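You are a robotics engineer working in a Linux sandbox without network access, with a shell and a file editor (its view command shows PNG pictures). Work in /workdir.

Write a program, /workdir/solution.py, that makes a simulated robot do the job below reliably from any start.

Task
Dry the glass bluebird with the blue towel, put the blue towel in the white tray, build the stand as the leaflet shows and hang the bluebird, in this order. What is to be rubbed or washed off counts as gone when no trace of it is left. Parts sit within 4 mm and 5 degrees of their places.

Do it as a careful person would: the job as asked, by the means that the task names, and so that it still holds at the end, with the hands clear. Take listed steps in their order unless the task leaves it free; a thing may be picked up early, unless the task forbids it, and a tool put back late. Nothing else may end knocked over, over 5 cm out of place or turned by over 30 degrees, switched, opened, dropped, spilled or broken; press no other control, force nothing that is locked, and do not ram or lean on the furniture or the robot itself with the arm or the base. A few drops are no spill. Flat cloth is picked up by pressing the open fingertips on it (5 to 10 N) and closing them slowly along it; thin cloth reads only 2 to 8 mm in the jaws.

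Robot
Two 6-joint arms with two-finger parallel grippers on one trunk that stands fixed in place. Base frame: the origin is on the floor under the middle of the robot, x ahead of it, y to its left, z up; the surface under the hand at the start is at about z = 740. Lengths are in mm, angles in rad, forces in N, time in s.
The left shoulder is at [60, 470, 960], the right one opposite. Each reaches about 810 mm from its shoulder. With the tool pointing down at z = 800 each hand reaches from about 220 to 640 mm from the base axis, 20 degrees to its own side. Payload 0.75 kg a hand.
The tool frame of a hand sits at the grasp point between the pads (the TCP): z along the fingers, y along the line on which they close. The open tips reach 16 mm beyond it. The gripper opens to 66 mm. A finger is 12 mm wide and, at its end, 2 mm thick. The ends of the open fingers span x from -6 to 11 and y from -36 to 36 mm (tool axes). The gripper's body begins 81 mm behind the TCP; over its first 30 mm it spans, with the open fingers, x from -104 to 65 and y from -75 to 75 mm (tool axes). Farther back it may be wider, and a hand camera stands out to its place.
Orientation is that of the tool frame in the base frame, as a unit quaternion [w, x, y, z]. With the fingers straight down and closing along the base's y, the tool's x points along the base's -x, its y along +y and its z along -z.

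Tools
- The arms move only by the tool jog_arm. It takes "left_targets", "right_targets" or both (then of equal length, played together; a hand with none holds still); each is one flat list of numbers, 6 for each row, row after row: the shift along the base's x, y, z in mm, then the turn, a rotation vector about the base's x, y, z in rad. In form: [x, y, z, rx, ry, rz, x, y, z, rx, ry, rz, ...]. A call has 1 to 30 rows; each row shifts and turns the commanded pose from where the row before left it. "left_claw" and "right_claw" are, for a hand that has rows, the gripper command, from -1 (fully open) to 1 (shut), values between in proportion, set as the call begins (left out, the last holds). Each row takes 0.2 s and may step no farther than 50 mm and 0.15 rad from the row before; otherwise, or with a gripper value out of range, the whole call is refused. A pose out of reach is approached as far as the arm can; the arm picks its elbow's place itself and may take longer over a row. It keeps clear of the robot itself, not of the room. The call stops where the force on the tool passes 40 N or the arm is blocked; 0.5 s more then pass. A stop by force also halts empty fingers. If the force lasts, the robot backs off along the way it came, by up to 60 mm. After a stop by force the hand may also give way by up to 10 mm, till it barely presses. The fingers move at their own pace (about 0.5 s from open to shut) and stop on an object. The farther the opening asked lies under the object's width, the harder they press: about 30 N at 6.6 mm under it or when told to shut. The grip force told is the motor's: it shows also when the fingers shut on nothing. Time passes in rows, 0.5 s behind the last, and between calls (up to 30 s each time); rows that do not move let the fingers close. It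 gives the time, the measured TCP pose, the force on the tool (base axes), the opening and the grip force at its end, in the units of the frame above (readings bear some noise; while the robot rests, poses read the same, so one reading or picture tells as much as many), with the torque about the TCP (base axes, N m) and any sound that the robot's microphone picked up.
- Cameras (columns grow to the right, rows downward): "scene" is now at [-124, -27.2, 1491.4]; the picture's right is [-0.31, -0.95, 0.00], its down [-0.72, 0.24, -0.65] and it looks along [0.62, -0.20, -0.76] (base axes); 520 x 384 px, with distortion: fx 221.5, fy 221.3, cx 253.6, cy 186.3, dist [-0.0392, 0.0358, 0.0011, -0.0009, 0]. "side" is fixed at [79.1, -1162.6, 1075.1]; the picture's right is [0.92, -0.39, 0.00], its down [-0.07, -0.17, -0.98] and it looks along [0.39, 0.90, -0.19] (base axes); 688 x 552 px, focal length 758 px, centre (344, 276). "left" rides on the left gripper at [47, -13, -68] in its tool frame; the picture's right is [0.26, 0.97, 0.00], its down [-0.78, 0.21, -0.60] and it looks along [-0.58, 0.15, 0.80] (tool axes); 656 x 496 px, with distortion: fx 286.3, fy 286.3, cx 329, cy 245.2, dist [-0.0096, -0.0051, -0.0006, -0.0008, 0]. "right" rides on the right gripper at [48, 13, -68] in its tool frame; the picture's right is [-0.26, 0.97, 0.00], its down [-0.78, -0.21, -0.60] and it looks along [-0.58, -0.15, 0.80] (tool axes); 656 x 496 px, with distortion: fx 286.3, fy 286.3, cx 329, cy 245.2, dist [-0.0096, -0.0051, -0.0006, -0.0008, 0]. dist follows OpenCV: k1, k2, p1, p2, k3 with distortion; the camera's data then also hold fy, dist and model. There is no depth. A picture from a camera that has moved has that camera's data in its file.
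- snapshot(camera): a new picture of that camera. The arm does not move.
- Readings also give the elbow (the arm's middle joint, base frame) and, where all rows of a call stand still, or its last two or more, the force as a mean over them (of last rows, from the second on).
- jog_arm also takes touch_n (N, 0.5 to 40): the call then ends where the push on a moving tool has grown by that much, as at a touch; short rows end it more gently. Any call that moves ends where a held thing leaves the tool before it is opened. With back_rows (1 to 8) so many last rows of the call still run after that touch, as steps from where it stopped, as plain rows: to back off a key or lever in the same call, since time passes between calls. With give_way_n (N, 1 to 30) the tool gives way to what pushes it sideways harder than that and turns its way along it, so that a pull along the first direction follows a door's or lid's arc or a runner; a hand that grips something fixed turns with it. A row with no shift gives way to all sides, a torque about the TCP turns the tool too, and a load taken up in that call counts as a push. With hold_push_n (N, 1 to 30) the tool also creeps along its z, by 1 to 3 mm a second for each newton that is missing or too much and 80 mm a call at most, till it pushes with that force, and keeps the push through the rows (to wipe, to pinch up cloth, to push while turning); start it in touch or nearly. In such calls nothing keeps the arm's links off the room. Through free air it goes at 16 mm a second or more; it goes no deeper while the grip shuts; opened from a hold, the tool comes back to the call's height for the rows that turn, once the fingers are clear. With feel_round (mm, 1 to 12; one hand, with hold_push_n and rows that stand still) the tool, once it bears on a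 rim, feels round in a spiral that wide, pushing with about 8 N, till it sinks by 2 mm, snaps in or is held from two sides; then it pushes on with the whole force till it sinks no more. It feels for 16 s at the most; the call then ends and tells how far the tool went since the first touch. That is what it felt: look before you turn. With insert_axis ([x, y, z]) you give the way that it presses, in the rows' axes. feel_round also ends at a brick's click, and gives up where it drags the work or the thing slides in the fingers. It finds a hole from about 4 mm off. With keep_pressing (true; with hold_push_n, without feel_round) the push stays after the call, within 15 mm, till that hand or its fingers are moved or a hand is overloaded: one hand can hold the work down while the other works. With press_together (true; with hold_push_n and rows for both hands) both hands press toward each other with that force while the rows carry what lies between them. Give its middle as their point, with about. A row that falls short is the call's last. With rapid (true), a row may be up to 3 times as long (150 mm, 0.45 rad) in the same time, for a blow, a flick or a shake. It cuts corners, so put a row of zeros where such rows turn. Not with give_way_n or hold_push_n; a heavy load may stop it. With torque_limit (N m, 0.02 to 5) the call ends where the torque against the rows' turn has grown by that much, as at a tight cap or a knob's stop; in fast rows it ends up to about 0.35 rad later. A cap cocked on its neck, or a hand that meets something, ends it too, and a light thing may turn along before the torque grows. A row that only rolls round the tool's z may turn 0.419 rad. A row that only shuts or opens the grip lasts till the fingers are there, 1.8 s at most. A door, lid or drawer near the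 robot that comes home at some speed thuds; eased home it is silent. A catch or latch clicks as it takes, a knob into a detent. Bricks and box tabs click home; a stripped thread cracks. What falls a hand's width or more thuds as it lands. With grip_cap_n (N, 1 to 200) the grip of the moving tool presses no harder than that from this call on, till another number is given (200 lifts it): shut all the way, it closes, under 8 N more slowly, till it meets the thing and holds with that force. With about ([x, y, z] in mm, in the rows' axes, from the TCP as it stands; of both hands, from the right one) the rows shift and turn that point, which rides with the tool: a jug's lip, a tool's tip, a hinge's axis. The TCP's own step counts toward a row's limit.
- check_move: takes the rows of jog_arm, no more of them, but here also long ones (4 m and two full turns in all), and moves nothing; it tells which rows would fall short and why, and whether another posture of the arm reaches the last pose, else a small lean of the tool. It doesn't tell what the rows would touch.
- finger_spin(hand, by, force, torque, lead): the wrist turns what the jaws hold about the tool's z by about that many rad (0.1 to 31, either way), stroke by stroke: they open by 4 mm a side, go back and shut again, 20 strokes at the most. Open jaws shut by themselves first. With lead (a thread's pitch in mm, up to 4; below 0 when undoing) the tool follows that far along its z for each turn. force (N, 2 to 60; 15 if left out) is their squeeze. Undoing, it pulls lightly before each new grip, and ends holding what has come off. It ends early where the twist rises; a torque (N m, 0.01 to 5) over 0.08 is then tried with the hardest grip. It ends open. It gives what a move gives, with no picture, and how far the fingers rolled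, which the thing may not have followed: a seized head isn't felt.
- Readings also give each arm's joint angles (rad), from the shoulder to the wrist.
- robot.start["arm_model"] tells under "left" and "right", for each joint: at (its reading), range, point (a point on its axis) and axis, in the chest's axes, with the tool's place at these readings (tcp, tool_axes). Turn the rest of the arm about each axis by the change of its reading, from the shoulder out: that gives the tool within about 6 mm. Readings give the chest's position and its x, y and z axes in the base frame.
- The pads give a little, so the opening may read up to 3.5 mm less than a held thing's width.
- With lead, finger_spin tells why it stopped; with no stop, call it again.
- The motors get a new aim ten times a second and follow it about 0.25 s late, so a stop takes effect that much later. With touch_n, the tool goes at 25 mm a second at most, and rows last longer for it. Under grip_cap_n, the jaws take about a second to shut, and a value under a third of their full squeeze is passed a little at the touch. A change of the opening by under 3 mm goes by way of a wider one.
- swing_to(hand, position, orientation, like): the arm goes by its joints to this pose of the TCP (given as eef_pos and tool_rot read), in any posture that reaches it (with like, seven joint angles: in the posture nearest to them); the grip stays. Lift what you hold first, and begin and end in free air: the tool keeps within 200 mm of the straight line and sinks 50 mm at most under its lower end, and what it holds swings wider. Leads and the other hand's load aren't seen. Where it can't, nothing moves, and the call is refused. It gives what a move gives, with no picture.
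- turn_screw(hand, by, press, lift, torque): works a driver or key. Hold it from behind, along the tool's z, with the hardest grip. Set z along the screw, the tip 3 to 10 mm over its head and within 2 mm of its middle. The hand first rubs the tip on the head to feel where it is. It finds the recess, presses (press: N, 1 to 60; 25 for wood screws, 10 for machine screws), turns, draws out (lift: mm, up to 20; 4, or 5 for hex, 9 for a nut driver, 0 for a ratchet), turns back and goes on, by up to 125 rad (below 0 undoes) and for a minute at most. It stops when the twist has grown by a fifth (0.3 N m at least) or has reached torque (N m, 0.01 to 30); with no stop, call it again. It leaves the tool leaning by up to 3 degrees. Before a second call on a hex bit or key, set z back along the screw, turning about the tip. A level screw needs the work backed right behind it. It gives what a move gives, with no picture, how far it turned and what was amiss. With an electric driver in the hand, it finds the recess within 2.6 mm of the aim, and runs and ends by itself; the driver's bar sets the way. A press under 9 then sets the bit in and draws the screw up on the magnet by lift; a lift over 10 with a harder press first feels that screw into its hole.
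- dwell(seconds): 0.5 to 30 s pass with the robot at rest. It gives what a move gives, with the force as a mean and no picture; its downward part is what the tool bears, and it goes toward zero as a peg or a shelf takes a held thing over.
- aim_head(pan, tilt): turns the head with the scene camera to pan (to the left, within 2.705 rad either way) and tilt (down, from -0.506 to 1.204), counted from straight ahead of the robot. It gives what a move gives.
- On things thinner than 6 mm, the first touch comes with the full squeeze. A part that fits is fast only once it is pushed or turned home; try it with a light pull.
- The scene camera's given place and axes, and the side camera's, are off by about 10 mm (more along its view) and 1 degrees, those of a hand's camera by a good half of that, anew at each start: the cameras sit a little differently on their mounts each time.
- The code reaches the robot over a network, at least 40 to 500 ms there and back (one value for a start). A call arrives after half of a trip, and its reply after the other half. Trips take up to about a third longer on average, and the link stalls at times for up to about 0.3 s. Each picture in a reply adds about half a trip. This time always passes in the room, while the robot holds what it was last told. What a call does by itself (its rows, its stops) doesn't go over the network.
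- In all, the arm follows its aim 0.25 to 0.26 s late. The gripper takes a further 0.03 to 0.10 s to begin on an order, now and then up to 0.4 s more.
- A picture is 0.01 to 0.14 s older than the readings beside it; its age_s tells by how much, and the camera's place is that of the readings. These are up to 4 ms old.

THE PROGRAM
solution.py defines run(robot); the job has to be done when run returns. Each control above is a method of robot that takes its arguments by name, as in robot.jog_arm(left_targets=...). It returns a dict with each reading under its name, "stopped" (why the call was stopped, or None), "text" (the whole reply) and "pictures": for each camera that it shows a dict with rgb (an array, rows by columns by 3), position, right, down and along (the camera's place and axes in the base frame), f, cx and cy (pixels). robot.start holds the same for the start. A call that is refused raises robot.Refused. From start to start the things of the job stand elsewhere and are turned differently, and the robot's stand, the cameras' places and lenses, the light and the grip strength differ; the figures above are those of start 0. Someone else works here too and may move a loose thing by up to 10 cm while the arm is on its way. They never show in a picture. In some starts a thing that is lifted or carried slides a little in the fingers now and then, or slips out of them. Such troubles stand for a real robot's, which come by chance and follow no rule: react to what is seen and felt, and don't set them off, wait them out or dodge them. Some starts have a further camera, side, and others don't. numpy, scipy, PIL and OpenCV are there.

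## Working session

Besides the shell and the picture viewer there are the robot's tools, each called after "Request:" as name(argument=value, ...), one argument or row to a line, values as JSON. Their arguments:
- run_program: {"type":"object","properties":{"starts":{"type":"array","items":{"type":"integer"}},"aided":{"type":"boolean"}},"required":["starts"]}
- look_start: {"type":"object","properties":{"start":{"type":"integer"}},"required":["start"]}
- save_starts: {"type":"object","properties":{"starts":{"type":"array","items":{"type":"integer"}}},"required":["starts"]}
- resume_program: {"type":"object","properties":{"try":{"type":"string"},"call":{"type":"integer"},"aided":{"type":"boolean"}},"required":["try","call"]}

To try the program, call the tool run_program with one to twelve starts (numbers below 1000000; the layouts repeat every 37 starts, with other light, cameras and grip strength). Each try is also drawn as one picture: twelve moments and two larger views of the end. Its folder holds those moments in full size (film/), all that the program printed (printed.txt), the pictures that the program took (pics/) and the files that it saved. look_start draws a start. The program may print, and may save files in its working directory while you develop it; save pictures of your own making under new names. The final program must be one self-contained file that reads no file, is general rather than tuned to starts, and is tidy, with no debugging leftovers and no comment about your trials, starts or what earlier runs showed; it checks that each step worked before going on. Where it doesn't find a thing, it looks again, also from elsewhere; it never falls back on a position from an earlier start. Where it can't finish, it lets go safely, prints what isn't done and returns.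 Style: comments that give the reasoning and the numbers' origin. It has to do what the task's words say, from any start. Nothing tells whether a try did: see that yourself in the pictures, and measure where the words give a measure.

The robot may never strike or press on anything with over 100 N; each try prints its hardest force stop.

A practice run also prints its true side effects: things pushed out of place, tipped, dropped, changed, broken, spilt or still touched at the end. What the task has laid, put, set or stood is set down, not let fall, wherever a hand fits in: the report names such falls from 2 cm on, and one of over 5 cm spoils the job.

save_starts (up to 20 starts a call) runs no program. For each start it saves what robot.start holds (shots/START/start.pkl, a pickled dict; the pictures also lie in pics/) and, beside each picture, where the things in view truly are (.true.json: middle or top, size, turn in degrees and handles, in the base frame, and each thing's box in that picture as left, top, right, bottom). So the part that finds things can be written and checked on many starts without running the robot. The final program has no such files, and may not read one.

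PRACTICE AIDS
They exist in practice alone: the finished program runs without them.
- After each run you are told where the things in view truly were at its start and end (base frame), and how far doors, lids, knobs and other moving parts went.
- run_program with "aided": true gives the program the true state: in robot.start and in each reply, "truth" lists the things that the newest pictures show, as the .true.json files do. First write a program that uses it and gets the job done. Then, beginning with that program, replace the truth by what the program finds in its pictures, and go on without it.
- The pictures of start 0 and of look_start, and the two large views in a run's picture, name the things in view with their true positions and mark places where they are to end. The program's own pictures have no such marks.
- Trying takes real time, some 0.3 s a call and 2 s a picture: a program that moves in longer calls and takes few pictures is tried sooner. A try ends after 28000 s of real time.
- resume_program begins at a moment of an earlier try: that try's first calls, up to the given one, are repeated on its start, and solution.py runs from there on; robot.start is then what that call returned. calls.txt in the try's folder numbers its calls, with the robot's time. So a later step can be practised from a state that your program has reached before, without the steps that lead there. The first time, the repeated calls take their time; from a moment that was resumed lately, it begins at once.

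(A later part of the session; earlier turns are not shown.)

Request:
run_program(
  starts=[113,134,64,48,119,43,73,53],
  aided=true,
)

```text
start 113: the program ran to its end; ended at 710 s after 324 calls; force stops 0; side effects: bb rod0 is still touched; picture: runs/019_start113/film.png
truly, at the start (base frame, mm): blue towel middle [333.0, 0.0, 748.0], its own corners [[266.0, 81.0, 746.0], [266.0, -82.0, 750.0], [405.0, -71.0, 748.0], [405.0, 71.0, 755.0]], 83% lying open; glass bluebird middle [441.0, 170.0, 787.0], turned -90.0 degrees; dish top [377.0, -290.0, 744.0], turned -96.0 degrees; slate stand base middle [544.0, -86.0, 757.0], turned 87.0 degrees; brass upright middle [545.0, -230.0, 847.0], turned -90.0 degrees; brass upright middle [545.0, -280.0, 847.0], turned -90.0 degrees; oak cross bar middle [714.0, -411.0, 748.0], turned -115.0 degrees; brass hook middle [768.0, -353.0, 757.0], turned 163.0 degrees; mailer left inner wall middle [390.0, -733.0, 741.0], turned to 0.0 degrees (shut 90.0, open 0.0); mailer left wall top middle [390.0, -773.0, 741.0], turned to 0.0 degrees (shut 90.0, open 0.0); mailer left front ear middle [294.0, -829.0, 741.0], turned to -0.0 degrees (shut 90.0, open 0.0); mailer left outer wall middle [390.0, -814.0, 741.0], turned to -0.0 degrees (shut 90.0, open 0.0); heart case middle [325.0, -605.0, 748.0], turned -90.0 degrees; wax pot middle [420.0, -605.0, 748.0], turned -90.0 degrees; mailer left back ear middle [485.0, -829.0, 741.0], turned to 0.0 degrees (shut 90.0, open 0.0); mailer front wall middle [293.0, -950.0, 741.0], turned to -0.0 degrees (shut 90.0, open 0.0)
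truly, at the end (base frame, mm): blue towel middle [367.0, -281.0, 756.0], its own corners [[315.0, -247.0, 771.0], [360.0, -334.0, 759.0], [428.0, -300.0, 759.0], [382.0, -239.0, 763.0]], 27% lying open; glass bluebird middle [441.0, 170.0, 787.0], turned -90.0 degrees; dish top [372.0, -293.0, 744.0], turned -94.0 degrees; slate stand base middle [380.0, -110.0, 757.0], turned 158.0 degrees; brass upright middle [269.0, -559.0, 1056.0], turned 91.0 degrees; brass upright middle [449.0, -138.0, 847.0], turned 80.0 degrees; oak cross bar middle [625.0, -387.0, 748.0], turned -109.0 degrees; brass hook middle [768.0, -353.0, 757.0], turned 163.0 degrees; heart case middle [325.0, -605.0, 748.0], turned -90.0 degrees; wax pot middle [420.0, -605.0, 748.0], turned -90.0 degrees; mailer left inner wall middle [390.0, -733.0, 741.0], turned to 0.0 degrees (shut 90.0, open 0.0); buffer middle [510.0, -605.0, 748.0], turned -90.0 degrees; mailer left wall top middle [390.0, -773.0, 741.0], turned to 0.0 degrees (shut 90.0, open 0.0); mailer left front ear middle [294.0, -829.0, 741.0], turned to -0.0 degrees (shut 90.0, open 0.0); mailer left outer wall middle [390.0, -814.0, 741.0], turned to -0.0 degrees (shut 90.0, open 0.0); white tray middle [372.0, -293.0, 752.0], turned -94.0 degrees
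truly, parts that move: mailer left inner wall turns from 90 (shut) to 0 (open) degrees: 0 at the start, 0 to 0 on the way, 0 at the end; mailer left wall top turns from 90 (shut) to 0 (open) degrees: 0 at the start, 0 to 0 on the way, 0 at the end; mailer left front ear turns from 90 (shut) to 0 (open) degrees: -0 at the start, -0 to -0 on the way, -0 at the end; mailer left outer wall turns from 90 (shut) to 0 (open) degrees: -0 at the start, -0 to -0 on the way, -0 at the end; mailer left back ear turns from 90 (shut) to 0 (open) degrees: 0 at the start, 0 to 0 on the way, 0 at the end; mailer front wall turns from 90 (shut) to 0 (open) degrees: -0 at the start, -0 to -0 on the way, -0 at the end
Trouble: the towel slipped out of the left hand
Trouble: the first upright slipped out of the right hand
Trouble: the second upright slipped out of the right hand
Trouble: the second upright has been moved
Trouble: the second upright slipped out of the right hand
Trouble: the second upright has been moved
Trouble: the second upright is not where it was
Trouble: the second upright is not where it was
Trouble: the second upright has been moved
Trouble: there is no free place for the second upright
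Not done: fit the second upright; fit the bar; fit the hook; hang the bluebird.
Withdrawing: there is no free place for the second upright
clock 709.7 looks 81

start 134: the program ran to its end; ended at 409 s after 172 calls; force stops 0; side effects: none; picture: runs/019_start134/film.png
truly, at the start (base frame, mm): blue towel middle [383.0, 150.0, 748.0], its own corners [[316.0, 231.0, 746.0], [316.0, 68.0, 750.0], [455.0, 80.0, 748.0], [455.0, 221.0, 755.0]], 83% lying open; glass bluebird middle [491.0, 320.0, 787.0], turned -90.0 degrees; dish top [385.0, -97.0, 744.0], turned -93.0 degrees; slate stand base middle [597.0, 97.0, 757.0], turned -98.0 degrees; brass upright middle [595.0, -80.0, 847.0], turned -90.0 degrees; brass upright middle [595.0, -130.0, 847.0], turned -90.0 degrees; oak cross bar middle [610.0, -271.0, 748.0], turned 167.0 degrees; brass hook middle [421.0, 34.0, 746.0], turned -88.0 degrees; mailer left wall top middle [440.0, -623.0, 741.0], turned to 0.0 degrees (shut 90.0, open 0.0); mailer left front ear middle [345.0, -678.0, 741.0], turned to -0.0 degrees (shut 90.0, open 0.0); mailer left outer wall middle [440.0, -664.0, 741.0], turned to -0.0 degrees (shut 90.0, open 0.0); mailer left inner wall middle [440.0, -583.0, 741.0], turned to 0.0 degrees (shut 90.0, open 0.0); mailer left back ear middle [535.0, -678.0, 741.0], turned to 0.0 degrees (shut 90.0, open 0.0); heart case middle [375.0, -455.0, 748.0], turned -90.0 degrees; mailer front wall middle [344.0, -800.0, 741.0], turned to -0.0 degrees (shut 90.0, open 0.0); mailer middle [440.0, -800.0, 741.0], turned -90.0 degrees
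truly, at the end (base frame, mm): blue towel middle [353.0, 162.0, 750.0], its own corners [[314.0, 181.0, 750.0], [369.0, 138.0, 750.0], [386.0, 184.0, 740.0], [347.0, 213.0, 767.0]], 19% lying open; glass bluebird middle [388.0, 341.0, 773.0], turned -55.0 degrees; dish top [385.0, -97.0, 744.0], turned -93.0 degrees; slate stand base middle [597.0, 97.0, 757.0], turned -98.0 degrees; brass upright middle [595.0, -80.0, 847.0], turned -90.0 degrees; brass upright middle [595.0, -130.0, 847.0], turned -90.0 degrees; oak cross bar middle [610.0, -271.0, 748.0], turned 167.0 degrees; brass hook middle [421.0, 34.0, 746.0], turned -88.0 degrees; heart case middle [375.0, -455.0, 748.0], turned -90.0 degrees; mailer left front ear middle [345.0, -678.0, 741.0], turned to -0.0 degrees (shut 90.0, open 0.0); mailer left inner wall middle [440.0, -583.0, 741.0], turned to 0.0 degrees (shut 90.0, open 0.0); mailer left wall top middle [440.0, -623.0, 741.0], turned to 0.0 degrees (shut 90.0, open 0.0); mailer left outer wall middle [440.0, -664.0, 741.0], turned to -0.0 degrees (shut 90.0, open 0.0); wax pot middle [470.0, -455.0, 748.0], turned -90.0 degrees; mailer front wall middle [344.0, -800.0, 741.0], turned to -0.0 degrees (shut 90.0, open 0.0); mailer left back ear middle [535.0, -678.0, 741.0], turned to 0.0 degrees (shut 90.0, open 0.0)
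truly, parts that move: mailer left wall top turns from 90 (shut) to 0 (open) degrees: 0 at the start, 0 to 0 on the way, 0 at the end; mailer left front ear turns from 90 (shut) to 0 (open) degrees: -0 at the start, -0 to -0 on the way, -0 at the end; mailer left outer wall turns from 90 (shut) to 0 (open) degrees: -0 at the start, -0 to -0 on the way, -0 at the end; mailer left inner wall turns from 90 (shut) to 0 (open) degrees: 0 at the start, 0 to 0 on the way, 0 at the end; mailer left back ear turns from 90 (shut) to 0 (open) degrees: 0 at the start, 0 to 0 on the way, 0 at the end; mailer front wall turns from 90 (shut) to 0 (open) degrees: -0 at the start, -0 to -0 on the way, -0 at the end; mailer left lid wing turns from 90 (shut) to 0 (open) degrees: 0 at the start, 0 to 0 on the way, 0 at the end; mailer lid turns from 90 (shut) to 0 (open) degrees: -0 at the start, -0 to -0 on the way, -0 at the end
Trouble: the towel slipped out of the left hand
Trouble: the towel is not where it was
Trouble: the towel is not where it was
Trouble: the towel is not where it was
Trouble: the towel is not where it was
Trouble: the towel is not where it was
Trouble: the towel is not where it was
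Trouble: the towel is not where it was
Trouble: the towel is not where it was
Not done: dry the bluebird; put the towel in the tray; set the base ready; fit the first upright; fit the second upright; fit the bar; fit the hook; hang the bluebird.
clock 408.5 looks 49

start 64: the program ran to its end; ended at 1585 s after 776 calls; force stops 0; side effects: bb bird on the floor; picture: runs/019_start64/film.png
truly, at the start (base frame, mm): blue towel middle [383.0, 50.0, 748.0], its own corners [[316.0, 131.0, 746.0], [316.0, -32.0, 750.0], [455.0, -21.0, 748.0], [455.0, 121.0, 755.0]], 83% lying open; glass bluebird middle [491.0, 220.0, 787.0], turned -90.0 degrees; dish top [380.0, -246.0, 744.0], turned -86.0 degrees; slate stand base middle [571.0, 39.0, 757.0], turned -68.0 degrees; brass upright middle [595.0, -180.0, 847.0], turned -90.0 degrees; brass upright middle [595.0, -230.0, 847.0], turned -90.0 degrees; oak cross bar middle [731.0, -371.0, 748.0], turned -95.0 degrees; brass hook middle [503.0, -320.0, 746.0], turned -36.0 degrees; mailer left front ear middle [344.0, -779.0, 741.0], turned to -0.0 degrees (shut 90.0, open 0.0); mailer left wall top middle [440.0, -723.0, 741.0], turned to 0.0 degrees (shut 90.0, open 0.0); mailer left inner wall middle [440.0, -683.0, 741.0], turned to 0.0 degrees (shut 90.0, open 0.0); mailer left outer wall middle [440.0, -764.0, 741.0], turned to -0.0 degrees (shut 90.0, open 0.0); heart case middle [375.0, -555.0, 748.0], turned -90.0 degrees; mailer front wall middle [343.0, -900.0, 741.0], turned to -0.0 degrees (shut 90.0, open 0.0); wax pot middle [470.0, -555.0, 748.0], turned -90.0 degrees; mailer left back ear middle [535.0, -779.0, 741.0], turned to 0.0 degrees (shut 90.0, open 0.0)
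truly, at the end (base frame, mm): blue towel middle [381.0, -240.0, 759.0], its own corners [[344.0, -285.0, 783.0], [458.0, -258.0, 766.0], [395.0, -220.0, 769.0], [328.0, -192.0, 779.0]], 32% lying open; glass bluebird middle [429.0, -445.0, 2.0], turned 3.0 degrees; dish top [379.0, -246.0, 744.0], turned -86.0 degrees; slate stand base middle [417.0, 3.0, 757.0], turned -154.0 degrees; brass upright middle [350.0, -30.0, 847.0], turned 73.0 degrees; brass upright middle [485.0, 35.0, 847.0], turned 150.0 degrees; oak cross bar middle [417.0, 3.0, 938.0], turned -155.0 degrees; brass hook middle [409.0, 19.0, 944.0], turned -154.0 degrees; heart case middle [375.0, -555.0, 748.0], turned -90.0 degrees; wax pot middle [470.0, -555.0, 748.0], turned -90.0 degrees; mailer left inner wall middle [440.0, -683.0, 741.0], turned to 0.0 degrees (shut 90.0, open 0.0); mailer left wall top middle [440.0, -723.0, 741.0], turned to 0.0 degrees (shut 90.0, open 0.0); mailer left front ear middle [344.0, -779.0, 741.0], turned to -0.0 degrees (shut 90.0, open 0.0); mailer left outer wall middle [440.0, -764.0, 741.0], turned to -0.0 degrees (shut 90.0, open 0.0); buffer middle [560.0, -555.0, 748.0], turned -90.0 degrees; white tray middle [379.0, -246.0, 752.0], turned -86.0 degrees
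truly, parts that move: mailer left front ear turns from 90 (shut) to 0 (open) degrees: -0 at the start, -0 to -0 on the way, -0 at the end; mailer left wall top turns from 90 (shut) to 0 (open) degrees: 0 at the start, 0 to 0 on the way, 0 at the end; mailer left inner wall turns from 90 (shut) to 0 (open) degrees: 0 at the start, 0 to 0 on the way, 0 at the end; mailer left outer wall turns from 90 (shut) to 0 (open) degrees: -0 at the start, -0 to -0 on the way, -0 at the end; mailer front wall turns from 90 (shut) to 0 (open) degrees: -0 at the start, -0 to -0 on the way, -0 at the end; mailer left back ear turns from 90 (shut) to 0 (open) degrees: 0 at the start, 0 to 0 on the way, 0 at the end; mailer left lid wing turns from 90 (shut) to 0 (open) degrees: 0 at the start, 0 to 0 on the way, 0 at the end; light switch rocker turns from -7 (shut) to 7 (open) degrees: 7 at the start, 7 to 7 on the way, 7 at the end
Trouble: the towel slipped out of the left hand
Trouble: the towel is not where it was
Trouble: the first upright slipped out of the right hand
Trouble: the second upright slipped out of the right hand
Trouble: the bar slipped out of the right hand
Trouble: the hook slipped out of the right hand
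Trouble: the hook slipped out of the right hand
Trouble: the bird slipped out of the left hand
Trouble: the bird was not found
Trouble: the bird was not found
Trouble: the bird was not found
Trouble: the bird was not found
Trouble: the bird was not found
Trouble: the bird was not found
Trouble: the bird was not found
Not done: hang the bluebird.
clock 1584.8 looks 212

start 48: the program ran to its end; ended at 1125 s after 529 calls; force stops 0; side effects: none; picture: runs/019_start48/film.png
truly, at the start (base frame, mm): blue towel middle [333.0, 100.0, 748.0], its own corners [[266.0, 181.0, 746.0], [266.0, 18.0, 750.0], [405.0, 30.0, 748.0], [405.0, 171.0, 755.0]], 83% lying open; glass bluebird middle [441.0, 270.0, 787.0], turned -90.0 degrees; dish top [363.0, -166.0, 744.0], turned 87.0 degrees; slate stand base middle [479.0, 89.0, 757.0], turned -99.0 degrees; brass upright middle [545.0, -130.0, 847.0], turned -90.0 degrees; brass upright middle [545.0, -180.0, 847.0], turned -90.0 degrees; oak cross bar middle [498.0, -154.0, 748.0], turned 90.0 degrees; brass hook middle [482.0, -316.0, 746.0], turned -14.0 degrees; mailer left wall top middle [390.0, -673.0, 741.0], turned to 0.0 degrees (shut 90.0, open 0.0); mailer left inner wall middle [390.0, -633.0, 741.0], turned to 0.0 degrees (shut 90.0, open 0.0); mailer left outer wall middle [390.0, -714.0, 741.0], turned to -0.0 degrees (shut 90.0, open 0.0); mailer left front ear middle [295.0, -728.0, 741.0], turned to -0.0 degrees (shut 90.0, open 0.0); mailer left back ear middle [485.0, -728.0, 741.0], turned to 0.0 degrees (shut 90.0, open 0.0); heart case middle [325.0, -505.0, 748.0], turned -90.0 degrees; wax pot middle [420.0, -505.0, 748.0], turned -90.0 degrees; mailer middle [390.0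, -850.0, 741.0], turned -90.0 degrees
truly, at the end (base frame, mm): blue towel middle [337.0, -174.0, 756.0], its own corners [[273.0, -208.0, 783.0], [360.0, -229.0, 766.0], [401.0, -164.0, 766.0], [320.0, -107.0, 779.0]], 36% lying open; glass bluebird middle [403.0, 60.0, 867.0], turned 177.0 degrees; dish top [363.0, -166.0, 744.0], turned 87.0 degrees; slate stand base middle [400.0, 25.0, 757.0], turned 180.0 degrees; brass upright middle [325.0, 27.0, 847.0], turned -168.0 degrees; brass upright middle [475.0, 27.0, 847.0], turned 52.0 degrees; oak cross bar middle [400.0, 28.0, 938.0], turned 0.0 degrees; brass hook middle [400.0, 46.0, 943.0], turned -180.0 degrees; heart case middle [325.0, -505.0, 748.0], turned -90.0 degrees; wax pot middle [420.0, -505.0, 748.0], turned -90.0 degrees; mailer left inner wall middle [390.0, -633.0, 741.0], turned to 0.0 degrees (shut 90.0, open 0.0); mailer left wall top middle [390.0, -673.0, 741.0], turned to 0.0 degrees (shut 90.0, open 0.0); mailer left front ear middle [295.0, -728.0, 741.0], turned to -0.0 degrees (shut 90.0, open 0.0); mailer left outer wall middle [390.0, -714.0, 741.0], turned to -0.0 degrees (shut 90.0, open 0.0); buffer middle [510.0, -505.0, 748.0], turned -90.0 degrees; mailer left back ear middle [485.0, -728.0, 741.0], turned to 0.0 degrees (shut 90.0, open 0.0)
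truly, parts that move: mailer left wall top turns from 90 (shut) to 0 (open) degrees: 0 at the start, 0 to 0 on the way, 0 at the end; mailer left inner wall turns from 90 (shut) to 0 (open) degrees: 0 at the start, 0 to 0 on the way, 0 at the end; mailer left outer wall turns from 90 (shut) to 0 (open) degrees: -0 at the start, -0 to -0 on the way, -0 at the end; mailer left front ear turns from 90 (shut) to 0 (open) degrees: -0 at the start, -0 to -0 on the way, -0 at the end; mailer left back ear turns from 90 (shut) to 0 (open) degrees: 0 at the start, 0 to 0 on the way, 0 at the end; mailer left lid wing turns from 90 (shut) to 0 (open) degrees: 0 at the start, 0 to 0 on the way, 0 at the end
Trouble: the towel slipped out of the left hand
Trouble: the towel is not where it was
Trouble: the towel hangs over the tray's rim
Trouble: the first upright slipped out of the right hand
Trouble: the second upright slipped out of the right hand
Trouble: the bar slipped out of the right hand
Trouble: the hook slipped out of the right hand
Trouble: the bird slipped out of the left hand
clock 1124.7 looks 142

start 119: the program ran to its end; ended at 786 s after 392 calls; force stops 1, the hardest at 40 N; side effects: bb rod0 is still touched; picture: runs/019_start119/film.png
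truly, at the start (base frame, mm): blue towel middle [333.0, 0.0, 748.0], its own corners [[266.0, 81.0, 746.0], [266.0, -82.0, 750.0], [405.0, -70.0, 748.0], [405.0, 71.0, 755.0]], 83% lying open; glass bluebird middle [441.0, 170.0, 787.0], turned -90.0 degrees; dish top [378.0, -306.0, 744.0], turned 116.0 degrees; slate stand base middle [498.0, -11.0, 757.0], turned 115.0 degrees; brass upright middle [545.0, -230.0, 847.0], turned -90.0 degrees; brass upright middle [545.0, -280.0, 847.0], turned -90.0 degrees; oak cross bar middle [663.0, -372.0, 748.0], turned 84.0 degrees; brass hook middle [579.0, -229.0, 746.0], turned -154.0 degrees; mailer left inner wall middle [390.0, -733.0, 741.0], turned to 0.0 degrees (shut 90.0, open 0.0); mailer left wall top middle [390.0, -773.0, 741.0], turned to 0.0 degrees (shut 90.0, open 0.0); heart case middle [325.0, -605.0, 748.0], turned -90.0 degrees; mailer left front ear middle [295.0, -828.0, 741.0], turned to -0.0 degrees (shut 90.0, open 0.0); mailer left outer wall middle [390.0, -814.0, 741.0], turned to -0.0 degrees (shut 90.0, open 0.0); wax pot middle [420.0, -605.0, 748.0], turned -90.0 degrees; mailer left back ear middle [485.0, -828.0, 741.0], turned to 0.0 degrees (shut 90.0, open 0.0); buffer middle [510.0, -605.0, 748.0], turned -90.0 degrees
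truly, at the end (base frame, mm): blue towel middle [249.0, -223.0, 760.0], its own corners [[197.0, -238.0, 743.0], [233.0, -193.0, 778.0], [291.0, -201.0, 759.0], [259.0, -276.0, 740.0]], 20% lying open; glass bluebird middle [440.0, 171.0, 787.0], turned -92.0 degrees; slate stand base middle [348.0, -84.0, 757.0], turned 153.0 degrees; brass upright middle [261.0, -35.0, 801.0], turned 68.0 degrees; brass upright middle [415.0, -118.0, 847.0], turned 142.0 degrees; oak cross bar middle [663.0, -372.0, 748.0], turned 84.0 degrees; brass hook middle [579.0, -229.0, 746.0], turned -154.0 degrees; heart case middle [325.0, -605.0, 748.0], turned -90.0 degrees; wax pot middle [420.0, -605.0, 748.0], turned -90.0 degrees; mailer left inner wall middle [390.0, -733.0, 741.0], turned to 0.0 degrees (shut 90.0, open 0.0); buffer middle [510.0, -605.0, 748.0], turned -90.0 degrees; mailer left wall top middle [390.0, -773.0, 741.0], turned to 0.0 degrees (shut 90.0, open 0.0); mailer left front ear middle [295.0, -828.0, 741.0], turned to -0.0 degrees (shut 90.0, open 0.0); mailer left outer wall middle [390.0, -814.0, 741.0], turned to -0.0 degrees (shut 90.0, open 0.0); mailer left back ear middle [485.0, -828.0, 741.0], turned to 0.0 degrees (shut 90.0, open 0.0)
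truly, parts that move: mailer left inner wall turns from 90 (shut) to 0 (open) degrees: 0 at the start, 0 to 0 on the way, 0 at the end; mailer left wall top turns from 90 (shut) to 0 (open) degrees: 0 at the start, 0 to 0 on the way, 0 at the end; mailer left front ear turns from 90 (shut) to 0 (open) degrees: -0 at the start, -0 to -0 on the way, -0 at the end; mailer left outer wall turns from 90 (shut) to 0 (open) degrees: -0 at the start, -0 to -0 on the way, -0 at the end; mailer left back ear turns from 90 (shut) to 0 (open) degrees: 0 at the start, 0 to 0 on the way, 0 at the end
Trouble: the towel slipped out of the left hand
Trouble: the base is not where it was
Trouble: the first upright slipped out of the right hand
Trouble: the second upright slipped out of the right hand
Trouble: the second upright slipped out of the right hand
Trouble: the right arm was stopped: stopped in row 6 (right hand): the force on the tool passed its limit at 40 N (the readings are from after the stop); the commanded pose is now the measured one
Trouble: the second upright and the base could not be seen together
Trouble: the second upright and the base could not be seen together
Trouble: the second upright and the base could not be seen together
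Trouble: the second upright and the base could not be seen together
Trouble: the second upright and the base could not be seen together
Backing off: the second upright slipped out of the right hand
Not done: fit the second upright; fit the bar; fit the hook; hang the bluebird.
clock 786.3 looks 111

start 43: the program ran to its end; ended at 414 s after 193 calls; force stops 0; side effects: none; picture: runs/019_start43/film.png
truly, at the start (base frame, mm): blue towel middle [383.0, 50.0, 748.0], its own corners [[316.0, 131.0, 746.0], [316.0, -32.0, 750.0], [455.0, -21.0, 748.0], [455.0, 121.0, 755.0]], 83% lying open; glass bluebird middle [491.0, 220.0, 787.0], turned -90.0 degrees; dish top [378.0, -231.0, 744.0], turned -85.0 degrees; slate stand base middle [562.0, 15.0, 757.0], turned 51.0 degrees; brass upright middle [595.0, -180.0, 847.0], turned -90.0 degrees; brass upright middle [595.0, -230.0, 847.0], turned -90.0 degrees; oak cross bar middle [701.0, -303.0, 748.0], turned 39.0 degrees; brass hook middle [519.0, -162.0, 746.0], turned -89.0 degrees; mailer left outer wall middle [440.0, -764.0, 741.0], turned to -0.0 degrees (shut 90.0, open 0.0); mailer left wall top middle [440.0, -723.0, 741.0], turned to 0.0 degrees (shut 90.0, open 0.0); mailer left front ear middle [344.0, -779.0, 741.0], turned to -0.0 degrees (shut 90.0, open 0.0); mailer left inner wall middle [440.0, -683.0, 741.0], turned to 0.0 degrees (shut 90.0, open 0.0); mailer left back ear middle [535.0, -779.0, 741.0], turned to 0.0 degrees (shut 90.0, open 0.0); mailer middle [440.0, -900.0, 741.0], turned -90.0 degrees; mailer front wall middle [343.0, -900.0, 741.0], turned to -0.0 degrees (shut 90.0, open 0.0); mailer back wall middle [536.0, -900.0, 741.0], turned to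 -0.0 degrees (shut 90.0, open 0.0)
truly, at the end (base frame, mm): blue towel middle [377.0, -252.0, 757.0], its own corners [[328.0, -297.0, 769.0], [414.0, -294.0, 779.0], [392.0, -203.0, 751.0], [340.0, -220.0, 783.0]], 23% lying open; glass bluebird middle [491.0, 220.0, 787.0], turned -90.0 degrees; dish top [378.0, -231.0, 744.0], turned -85.0 degrees; slate stand base middle [562.0, 15.0, 757.0], turned 51.0 degrees; brass upright middle [595.0, -180.0, 847.0], turned -90.0 degrees; brass upright middle [595.0, -230.0, 847.0], turned -90.0 degrees; oak cross bar middle [701.0, -303.0, 748.0], turned 39.0 degrees; brass hook middle [519.0, -162.0, 746.0], turned -89.0 degrees; heart case middle [375.0, -555.0, 748.0], turned -90.0 degrees; wax pot middle [470.0, -555.0, 748.0], turned -90.0 degrees; mailer left inner wall middle [440.0, -683.0, 741.0], turned to 0.0 degrees (shut 90.0, open 0.0); mailer left wall top middle [440.0, -723.0, 741.0], turned to 0.0 degrees (shut 90.0, open 0.0); mailer left front ear middle [344.0, -779.0, 741.0], turned to -0.0 degrees (shut 90.0, open 0.0); mailer left outer wall middle [440.0, -764.0, 741.0], turned to -0.0 degrees (shut 90.0, open 0.0); buffer middle [560.0, -555.0, 748.0], turned -90.0 degrees; mailer left back ear middle [535.0, -779.0, 741.0], turned to 0.0 degrees (shut 90.0, open 0.0)
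truly, parts that move: mailer left outer wall turns from 90 (shut) to 0 (open) degrees: -0 at the start, -0 to -0 on the way, -0 at the end; mailer left wall top turns from 90 (shut) to 0 (open) degrees: 0 at the start, 0 to 0 on the way, 0 at the end; mailer left front ear turns from 90 (shut) to 0 (open) degrees: -0 at the start, -0 to -0 on the way, -0 at the end; mailer left inner wall turns from 90 (shut) to 0 (open) degrees: 0 at the start, 0 to 0 on the way, 0 at the end; mailer left back ear turns from 90 (shut) to 0 (open) degrees: 0 at the start, 0 to 0 on the way, 0 at the end; mailer front wall turns from 90 (shut) to 0 (open) degrees: -0 at the start, -0 to -0 on the way, -0 at the end; mailer back wall turns from 90 (shut) to 0 (open) degrees: -0 at the start, -0 to -0 on the way, -0 at the end
Trouble: the towel slipped out of the left hand
Trouble: the towel is not where it was
Trouble: the towel hangs over the tray's rim
Trouble: the towel is not where it was
Trouble: the towel is not where it was
Trouble: the towel is not where it was
Trouble: the towel is not where it was
Trouble: the towel is not where it was
Trouble: the towel is not where it was
Not done: put the towel in the tray; set the base ready; fit the first upright; fit the second upright; fit the bar; fit the hook; hang the bluebird.
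clock 414.0 looks 51

start 73: the program ran to its end; ended at 1896 s after 845 calls; force stops 0; side effects: bb bird is still touched; picture: runs/019_start73/film.png
truly, at the start (base frame, mm): blue towel middle [383.0, -100.0, 748.0], its own corners [[316.0, -19.0, 746.0], [316.0, -182.0, 750.0], [455.0, -171.0, 748.0], [455.0, -29.0, 755.0]], 83% lying open; glass bluebird middle [491.0, 70.0, 787.0], turned -90.0 degrees; dish top [393.0, -360.0, 744.0], turned -82.0 degrees; slate stand base middle [583.0, -119.0, 757.0], turned 94.0 degrees; brass upright middle [595.0, -330.0, 847.0], turned -90.0 degrees; brass upright middle [595.0, -380.0, 847.0], turned -90.0 degrees; oak cross bar middle [657.0, -503.0, 748.0], turned -72.0 degrees; brass hook middle [550.0, -320.0, 746.0], turned 136.0 degrees; heart case middle [375.0, -705.0, 748.0], turned -90.0 degrees; mailer left front ear middle [344.0, -929.0, 741.0], turned to -0.0 degrees (shut 90.0, open 0.0); mailer left inner wall middle [440.0, -833.0, 741.0], turned to 0.0 degrees (shut 90.0, open 0.0); wax pot middle [470.0, -705.0, 748.0], turned -90.0 degrees; mailer left wall top middle [440.0, -873.0, 741.0], turned to 0.0 degrees (shut 90.0, open 0.0); mailer left outer wall middle [440.0, -914.0, 741.0], turned to -0.0 degrees (shut 90.0, open 0.0); buffer middle [560.0, -705.0, 748.0], turned -90.0 degrees; mailer front wall middle [343.0, -1050.0, 741.0], turned to -0.0 degrees (shut 90.0, open 0.0)
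truly, at the end (base frame, mm): blue towel middle [395.0, -367.0, 759.0], its own corners [[339.0, -343.0, 780.0], [342.0, -424.0, 755.0], [468.0, -414.0, 758.0], [446.0, -337.0, 758.0]], 42% lying open; glass bluebird middle [333.0, 391.0, 980.0], turned -87.0 degrees; dish top [393.0, -361.0, 744.0], turned -82.0 degrees; slate stand base middle [426.0, -177.0, 757.0], turned -172.0 degrees; brass upright middle [352.0, -188.0, 847.0], turned -70.0 degrees; brass upright middle [501.0, -167.0, 847.0], turned -177.0 degrees; oak cross bar middle [426.0, -178.0, 938.0], turned -172.0 degrees; brass hook middle [422.0, -160.0, 944.0], turned -165.0 degrees; heart case middle [375.0, -705.0, 748.0], turned -90.0 degrees; wax pot middle [470.0, -705.0, 748.0], turned -90.0 degrees; white tray middle [393.0, -361.0, 752.0], turned -82.0 degrees; buffer middle [560.0, -705.0, 748.0], turned -90.0 degrees; mailer left inner wall middle [440.0, -833.0, 741.0], turned to 0.0 degrees (shut 90.0, open 0.0)
truly, parts that move: mailer left front ear turns from 90 (shut) to 0 (open) degrees: -0 at the start, -0 to -0 on the way, -0 at the end; mailer left inner wall turns from 90 (shut) to 0 (open) degrees: 0 at the start, 0 to 0 on the way, 0 at the end; mailer left wall top turns from 90 (shut) to 0 (open) degrees: 0 at the start, 0 to 0 on the way, 0 at the end; mailer left outer wall turns from 90 (shut) to 0 (open) degrees: -0 at the start, -0 to -0 on the way, -0 at the end; mailer front wall turns from 90 (shut) to 0 (open) degrees: -0 at the start, -0 to -0 on the way, -0 at the end; mailer left back ear turns from 90 (shut) to 0 (open) degrees: 0 at the start, 0 to 0 on the way, 0 at the end; mailer left lid wing turns from 90 (shut) to 0 (open) degrees: 0 at the start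, 0 to 0 on the way, 0 at the end; door lever turns from 0 (shut) to 40 (open) degrees: -0 at the start, -0 to -0 on the way, -0 at the end
Trouble: the towel slipped out of the left hand
Trouble: the towel is not where it was
Trouble: the towel is not where it was
Trouble: the towel is not where it was
Trouble: the first upright slipped out of the right hand
Trouble: the first upright slipped out of the right hand
Trouble: the first upright has been moved
Trouble: the second upright slipped out of the right hand
Trouble: the bar slipped out of the right hand
Trouble: the hook slipped out of the right hand
Trouble: the jaws read 0.0 mm on the hook
Trouble: still held
Trouble: the bird was not found
Trouble: the bird was not found
Trouble: the bird was not found
Trouble: the bird was not found
Trouble: the bird was not found
Trouble: there is no free place for the bird
Trouble: there is no free place for the bird
Not done: hang the bluebird.
Withdrawing: there is no free place for the bird
clock 1895.9 looks 238

start 53: the program ran to its end; ended at 378 s after 171 calls; force stops 8, the hardest at 51 N; side effects: none; picture: runs/019_start53/film.png
truly, at the start (base frame, mm): blue towel middle [383.0, 50.0, 748.0], its own corners [[316.0, 131.0, 746.0], [316.0, -32.0, 750.0], [455.0, -21.0, 748.0], [455.0, 121.0, 755.0]], 83% lying open; glass bluebird middle [491.0, 220.0, 787.0], turned -90.0 degrees; dish top [382.0, -206.0, 744.0], turned -84.0 degrees; slate stand base middle [548.0, 9.0, 757.0], turned 90.0 degrees; brass upright middle [595.0, -180.0, 847.0], turned -90.0 degrees; brass upright middle [595.0, -230.0, 847.0], turned -90.0 degrees; oak cross bar middle [372.0, -63.0, 748.0], turned 5.0 degrees; brass hook middle [552.0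, -186.0, 746.0], turned 91.0 degrees; white tray middle [382.0, -206.0, 752.0], turned -84.0 degrees
truly, at the end (base frame, mm): blue towel middle [350.0, 75.0, 756.0], its own corners [[352.0, 106.0, 744.0], [307.0, 44.0, 767.0], [377.0, 38.0, 740.0], [397.0, 110.0, 766.0]], 22% lying open; glass bluebird middle [401.0, 209.0, 771.0], turned -21.0 degrees; dish top [382.0, -206.0, 744.0], turned -84.0 degrees; slate stand base middle [548.0, 9.0, 757.0], turned 90.0 degrees; brass upright middle [595.0, -180.0, 847.0], turned -90.0 degrees; brass upright middle [595.0, -230.0, 847.0], turned -90.0 degrees; oak cross bar middle [372.0, -63.0, 748.0], turned 5.0 degrees; brass hook middle [552.0, -186.0, 746.0], turned 91.0 degrees; heart case middle [375.0, -555.0, 748.0], turned -90.0 degrees; wax pot middle [470.0, -555.0, 748.0], turned -90.0 degrees; mailer left inner wall middle [440.0, -683.0, 741.0], turned to 0.0 degrees (shut 90.0, open 0.0); mailer left wall top middle [440.0, -723.0, 741.0], turned to 0.0 degrees (shut 90.0, open 0.0); mailer left front ear middle [344.0, -779.0, 741.0], turned to -0.0 degrees (shut 90.0, open 0.0); mailer left outer wall middle [440.0, -764.0, 741.0], turned to -0.0 degrees (shut 90.0, open 0.0); buffer middle [560.0, -555.0, 748.0], turned -90.0 degrees
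truly, parts that move: mailer left inner wall turns from 90 (shut) to 0 (open) degrees: 0 at the start, 0 to 0 on the way, 0 at the end; mailer left wall top turns from 90 (shut) to 0 (open) degrees: 0 at the start, 0 to 0 on the way, 0 at the end; mailer left front ear turns from 90 (shut) to 0 (open) degrees: -0 at the start, -0 to -0 on the way, -0 at the end; mailer left outer wall turns from 90 (shut) to 0 (open) degrees: -0 at the start, -0 to -0 on the way, -0 at the end; mailer left back ear turns from 90 (shut) to 0 (open) degrees: 0 at the start, 0 to 0 on the way, 0 at the end; light switch rocker turns from -7 (shut) to 7 (open) degrees: 7 at the start, 7 to 7 on the way, 7 at the end
Trouble: the towel slipped out of the left hand
Trouble: the left arm was stopped: stopped in row 1 (left hand): the held thing left the tool; the commanded pose is now the measured one
Trouble: the towel is not where it was
Trouble: the left arm was stopped: stopped in row 11 (left hand): the force on the tool passed its limit at 42 N (the readings are from after the stop); the commanded pose is now the measured one
Trouble: the left arm was stopped: stopped in row 12 (left hand): the force on the tool passed its limit at 40 N (the readings are from after the stop); the commanded pose is now the measured one
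Trouble: the left arm was stopped: stopped in row 13 (left hand): the force on the tool passed its limit at 49 N (the readings are from after the stop); the commanded pose is now the measured one
Trouble: the left arm was stopped: stopped in row 12 (left hand): the force on the tool passed its limit at 50 N (the readings are from after the stop); the commanded pose is now the measured one
Trouble: the left arm was stopped: stopped in row 12 (left hand): the force on the tool passed its limit at 48 N (the readings are from after the stop); the commanded pose is now the measured one
Trouble: the left arm was stopped: stopped in row 11 (left hand): the force on the tool passed its limit at 51 N (the readings are from after the stop); the commanded pose is now the measured one
Trouble: the left arm was stopped: stopped in row 12 (left hand): the force on the tool passed its limit at 49 N (the readings are from after the stop); the commanded pose is now the measured one
Trouble: the left arm was stopped: stopped in row 12 (left hand): the force on the tool passed its limit at 49 N (the readings are from after the stop); the commanded pose is now the measured one
Not done: dry the bluebird; put the towel in the tray; set the base ready; fit the first upright; fit the second upright; fit the bar; fit the hook; hang the bluebird.
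clock 378.0 looks 32
```

```bash
cd /workdir && cat dev/show.py; for r in 134 43; do echo == $r; grep -v "fit \(base\|leaflet\|holder\|left\|right\)" runs/019_start$r/trace.txt | awk '/ wipe/{f=1} f' | head -48 | cut -c1-150; done
```

```text
exec(open('/workdir/dev/dv.py').read())
import sys
# usage: show.py RUN cols scale [tags or index ranges a:b]  (draws the fits)
L=load('/workdir/runs/%s/log.pkl'%sys.argv[1]); want=sys.argv[4:]
def pick(k,l):
    for w in want:
        if w==l['name'] or w==str(k): return True
        if ':' in w:
            a,b=w.split(':'); 
            if k in range(len(L))[int(a) if a else None:int(b) if b else None]: return True
    return not want
ims=[]
for k,l in enumerate(L):
    if not pick(k,l): continue
    v,b=relog(l); im=np.clip(v.rgb[...,::-1]*135,0,255).astype(np.uint8).copy(); txt='%d %s %s'%(k,l['name'],l['side'][0])
    for j,f in enumerate(l.get('fits',[])):
        if not os.environ.get('RAW'): draw(v,f['camera'],[(kind_of(n).edges,T) for n,T in zip(f['names'],f['poses'])],im=im,col=(0,255,0) if f['share']>.62 else (0,0,255))
        cv2.putText(im,'%s %.2f/%d/%.0f'%(f['names'][0],f['share'],f['count'],f['surprise']),(5,485-22*j),0,.7,(0,255,255),2)
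    ims.append(cv2.putText(im,txt,(5,20),0,.7,(0,0,255),2))
mont(ims,int(sys.argv[2]),sc=float(sys.argv[3]))
== 134
   70  15 wipe 5.00
   70  15   locate towel
   78  16     spot_towel . -> True 0s
   78  16   choose towel <1.32,L,0> at [ 3.5 -0.  20. ] way [ 0.  0. -1.] close [0. 1. 0.] slant 0.00
   78  16   take L towel 0
   78  16     pinch L (4,0,20;180)
   88  17       line miss [ 2.5 -0.7  8.1] F [ 0.  1. 18.] gap 66.0
   99  17       line miss [-0.5  0.4 -2.6] F [ 6. -7. -8.] gap 2.1
  102  17       line miss [-1.3  1.6 -2.5] F [ 1. -2. -7.] gap 2.1
  102  17   best_goal L G24:0.0 -> (537,319,793;0) 0s
  104  17   DROP towel (499,283,869;-155)
  107  17   TROUBLE the towel slipped out of the left hand
  107  17 recover
  107  17 wipe 5.00
  107  17   locate towel
  113  18     spot_towel . -> True 0s
  113  18   choose towel <1.26,L,111> at [ 3.4 -0.9 20. ] way [ 0.  0. -1.] close [0.3 1.  0. ] slant 0.00
  113  18   take L towel 111
  113  18     pinch L (3,-1,20;165)
  129  19       line miss [1.1 0.  4.2] F [ 1. -1.  9.] gap 65.7
  140  19       line miss [-2.3  1.2 -3.8] F [ 2. -1. -7.] gap 3.0
  142  19       line miss [-1.5  1.6 -4.8] F [ 2. -0. -6.] gap 3.0
  142  19   best_goal L G24:0.0 -> (537,319,793;15) 0s
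  148  19   line miss [0.9 0.3 4.2] F [ 0. -0.  9.] gap 3.0
  161  19   line miss [-2.  -1.4 -0. ] F [-11.   3.   3.] gap 3.0
  175  19   line miss [ 0.9  0.2 -0.1] F [13. -4. -5.] gap 3.1
  177  19   line miss [-0.1 -0.2 -1. ] F [ 2. -1. -7.] gap 3.1
  180  19   line miss [-0.6 -0.   0.7] F [ 3. -2. -6.] gap 3.1
  180  19   put_by L G2:0.0
  180  19     relay towel . -> <G34:7.0,.> 1s
  180  19     best_goal L G34:7.0 -> (385,157,740;95) 0s
  180  19     set_down L (385,157,740;95)
  188  19       line miss [-0.7  0.2  0.4] F [-3.  2.  3.] gap 3.1
  188  19       let_go L (385,157,740;95) .
  192  19         line miss [-0.1  2.1 -2.5] F [ 1. -1. -7.] gap 65.4
  192  19   locate bird
  198  20     NOFIT bird 0.02/246/0 d0.1/0.0
  204  21     NOFIT bird 0.02/477/0 d0.3/0.0
  210  22     fit bird 0.90/657/12 d8.8/25.0
  217  23   fit bird 0.98/216/2 d1.5/0.1
  217  23   glints 6 15 29 24 37 29 28 - - 2 2 - 14 8
  223  24   fit bird 0.98/248/6 d0.9/0.1
  223  24   glints 1 18 32 19 25 17 23 34 36 0 0 27 24 9
  233  25   fit bird 0.85/247/1 d0.2/0.0
  233  25   glints 1 11 12 10 3 14 5 28 0 0 0 18 24 6
  244  26   fit bird 0.96/248/0 d0.1/0.0
  244  26   glints 1 16 22 35 47 27 25 20 17 0 0 20 14 8
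  244  26 wet_panes -> 11 59s
== 43
   66  15 wipe 5.00
   66  15   locate towel
   77  16     spot_towel . -> True 0s
   77  16   choose towel <1.64,L,0> at [ 3.5 -0.  20. ] way [ 0.  0. -1.] close [0. 1. 0.] slant 0.00
   77  16   take L towel 0
   77  16     pinch L (4,0,20;180)
   91  17       line miss [ 1.2 -1.5  8.1] F [-2.  2. 15.] gap 66.3
  101  17       line miss [-2.3  2.9 -8.8] F [-1.  1. -6.] gap 2.3
  104  17       line miss [-0.5  1.8 -8. ] F [ 3. -5. -6.] gap 2.3
  104  17   best_goal L G24:0.0 -> (542,217,793;0) 0s
  106  17   DROP towel (430,87,818;-175)
  108  17   TROUBLE the towel slipped out of the left hand
  108  17 recover
  108  17 wipe 5.00
  108  17   locate towel
  114  18     spot_towel . -> True 0s
  114  18   choose towel <1.69,L,0> at [ 3.5 -0.  20. ] way [ 0.  0. -1.] close [0. 1. 0.] slant 0.00
  114  18   take L towel 0
  114  18     pinch L (3,-0,20;180)
  128  19       line miss [ 2.7 -1.5  8.6] F [-5.  6. 14.] gap 65.7
  138  19       line miss [-1.3  1.8 -5.7] F [ 3. -4. -7.] gap 2.9
  140  19       line miss [-0.7  0.7 -5.2] F [ 0. -0. -7.] gap 2.9
  140  19   best_goal L G24:0.0 -> (542,217,793;0) 0s
  147  19   line miss [ 2.  -0.5  3.2] F [-5.  4.  8.] gap 2.9
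  160  19   line miss [-1.3 -4.9  3.3] F [-12.   5.   5.] gap 2.9
  173  19   line miss [2.2 0.3 3.6] F [14. -8. -0.] gap 2.9
  175  19   line miss [-0.7  0.8 -0.8] F [ 0.  1. -7.] gap 2.9
  178  19   line miss [-1.6  1.4 -1. ] F [ 1. -1. -7.] gap 2.9
  178  19   put_by L G2:0.0
  178  19     relay towel . -> <G30:6.5,.> 1s
  178  19     best_goal L G30:6.5 -> (375,74,740;92) 0s
  178  19     set_down L (375,74,740;92)
  186  19       line miss [-1.   1.3 -0.9] F [-8. 10.  3.] gap 2.9
  186  19       let_go L (375,74,740;92) .
  194  19         line miss [-0.9  1.2 -3.1] F [ 1.  0. -7.] gap 65.3
  194  19   locate bird
  199  20     fit bird 0.99/246/2 d1.0/0.1
  203  21   fit bird 0.99/248/2 d1.3/0.1
  203  21   glints 3 1 1 1 0 0 2 2 2 2 0 0 1 1
  208  22   fit bird 0.90/247/1 d0.1/0.0
  208  22   glints 2 1 1 1 1 1 1 32 1 2 4 0 0 3
  214  23   fit bird 0.99/248/2 d0.5/0.0
  214  23   glints 5 1 3 1 1 1 1 3 2 2 4 0 1 3
  214  23 wet_panes -> 0 25s
  214  23 stow_towel
  214  23   locate tray
  220  24     NOFIT tray 1.00/71/2 d0.4/0.0
  220  24     NOFIT tray 0.70/73/1 d13.4/0.5
```

```bash
cd /workdir && RAW=1 python3 dev/show.py 019_start134 4 0.55 17 18 19 20 21 26 27 28 && cp dev/m.png dev/m1.png; RAW=1 python3 dev/show.py 019_start43 4 0.55 25:37; awk '/stow_towel/{f=1} f' runs/019_start43/trace.txt | grep -v "tray" | head -50 | cut -c1-130
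```

```text
  214  23 stow_towel
  220  24   locate towel
  229  25     spot_towel . -> True 0s
  229  25   choose towel <2.64,R,205> at [-4.4  7.6 19.5] way [ 0.2 -0.3 -0.9] close [-0.9 -0.5  0. ] slant 0.00
  229  25   take R towel 205
  229  25     pinch R (-4,8,20;-60)
  241  26       TROUBLE the towel is not where it was
  241  26 recover
  241  26 stow_towel
  247  27   locate towel
  257  28     spot_towel . -> True 0s
  257  28   choose towel <2.57,R,235> at [-8.5  2.3 19.5] way [ 0.3 -0.1 -0.9] close [-0.3 -1.   0. ] slant 0.00
  257  28   take R towel 235
  257  28     pinch R (-8,2,20;-15)
  268  29       line miss [ 1.7  6.6 10.5] F [-11. -15.  10.] gap 65.9
  278  29       line miss [-1.8 -2.6 -9.9] F [ 8. 12. -6.] gap 3.1
  281  29       line miss [-0.2 -0.2 -8.9] F [ 1.  2. -7.] gap 3.1
  281  29   best_goal R G2:0.0 -> (381,-229,748;-174) 0s
  281  29   set_down R (381,-229,748;-174)
  291  29     line miss [-0.   0.  -0.5] F [-3. -2.  4.] gap 3.0
  291  29     let_go R (381,-229,748;-174) .
  296  29       line miss [ 0.1 -0.4 -2.5] F [-1. -0. -7.] gap 65.7
  304  30   locate towel
  308  31     spot_towel . -> True 0s
  308  31 recover
  308  31 stow_towel
  312  32   locate towel
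  319  33     spot_towel . -> False 0s
  323  34     spot_towel . -> True 0s
  323  34   choose towel <1.35,R,0> at [ 3.5 -0.  20. ] way [ 0.  0. -1.] close [0. 1. 0.] slant 0.00
  323  34   take R towel 0
  323  34     pinch R (4,0,20;180)
  329  35       TROUBLE the towel is not where it was
  329  35 recover
  329  35 stow_towel
  334  36   locate towel
  339  37     spot_towel . -> False 0s
  345  38     spot_towel . -> True 0s
  345  38   choose towel <1.35,R,121> at [ 3.5 -0.  20. ] way [ 0.  0. -1.] close [0. 1. 0.] slant 0.00
  345  38   take R towel 121
  345  38     pinch R (4,-0,20;180)
  354  39       TROUBLE the towel is not where it was
  354  39 recover
  354  39 stow_towel
  359  40   locate towel
  363  41     spot_towel . -> True 0s
  363  41   choose towel <1.33,R,1> at [-3.5  0.  20. ] way [ 0.  0. -1.] close [-0. -1.  0.] slant 0.00
  363  41   take R towel 1
  363  41     pinch R (-4,0,20;-0)
  368  42       TROUBLE the towel is not where it was
```

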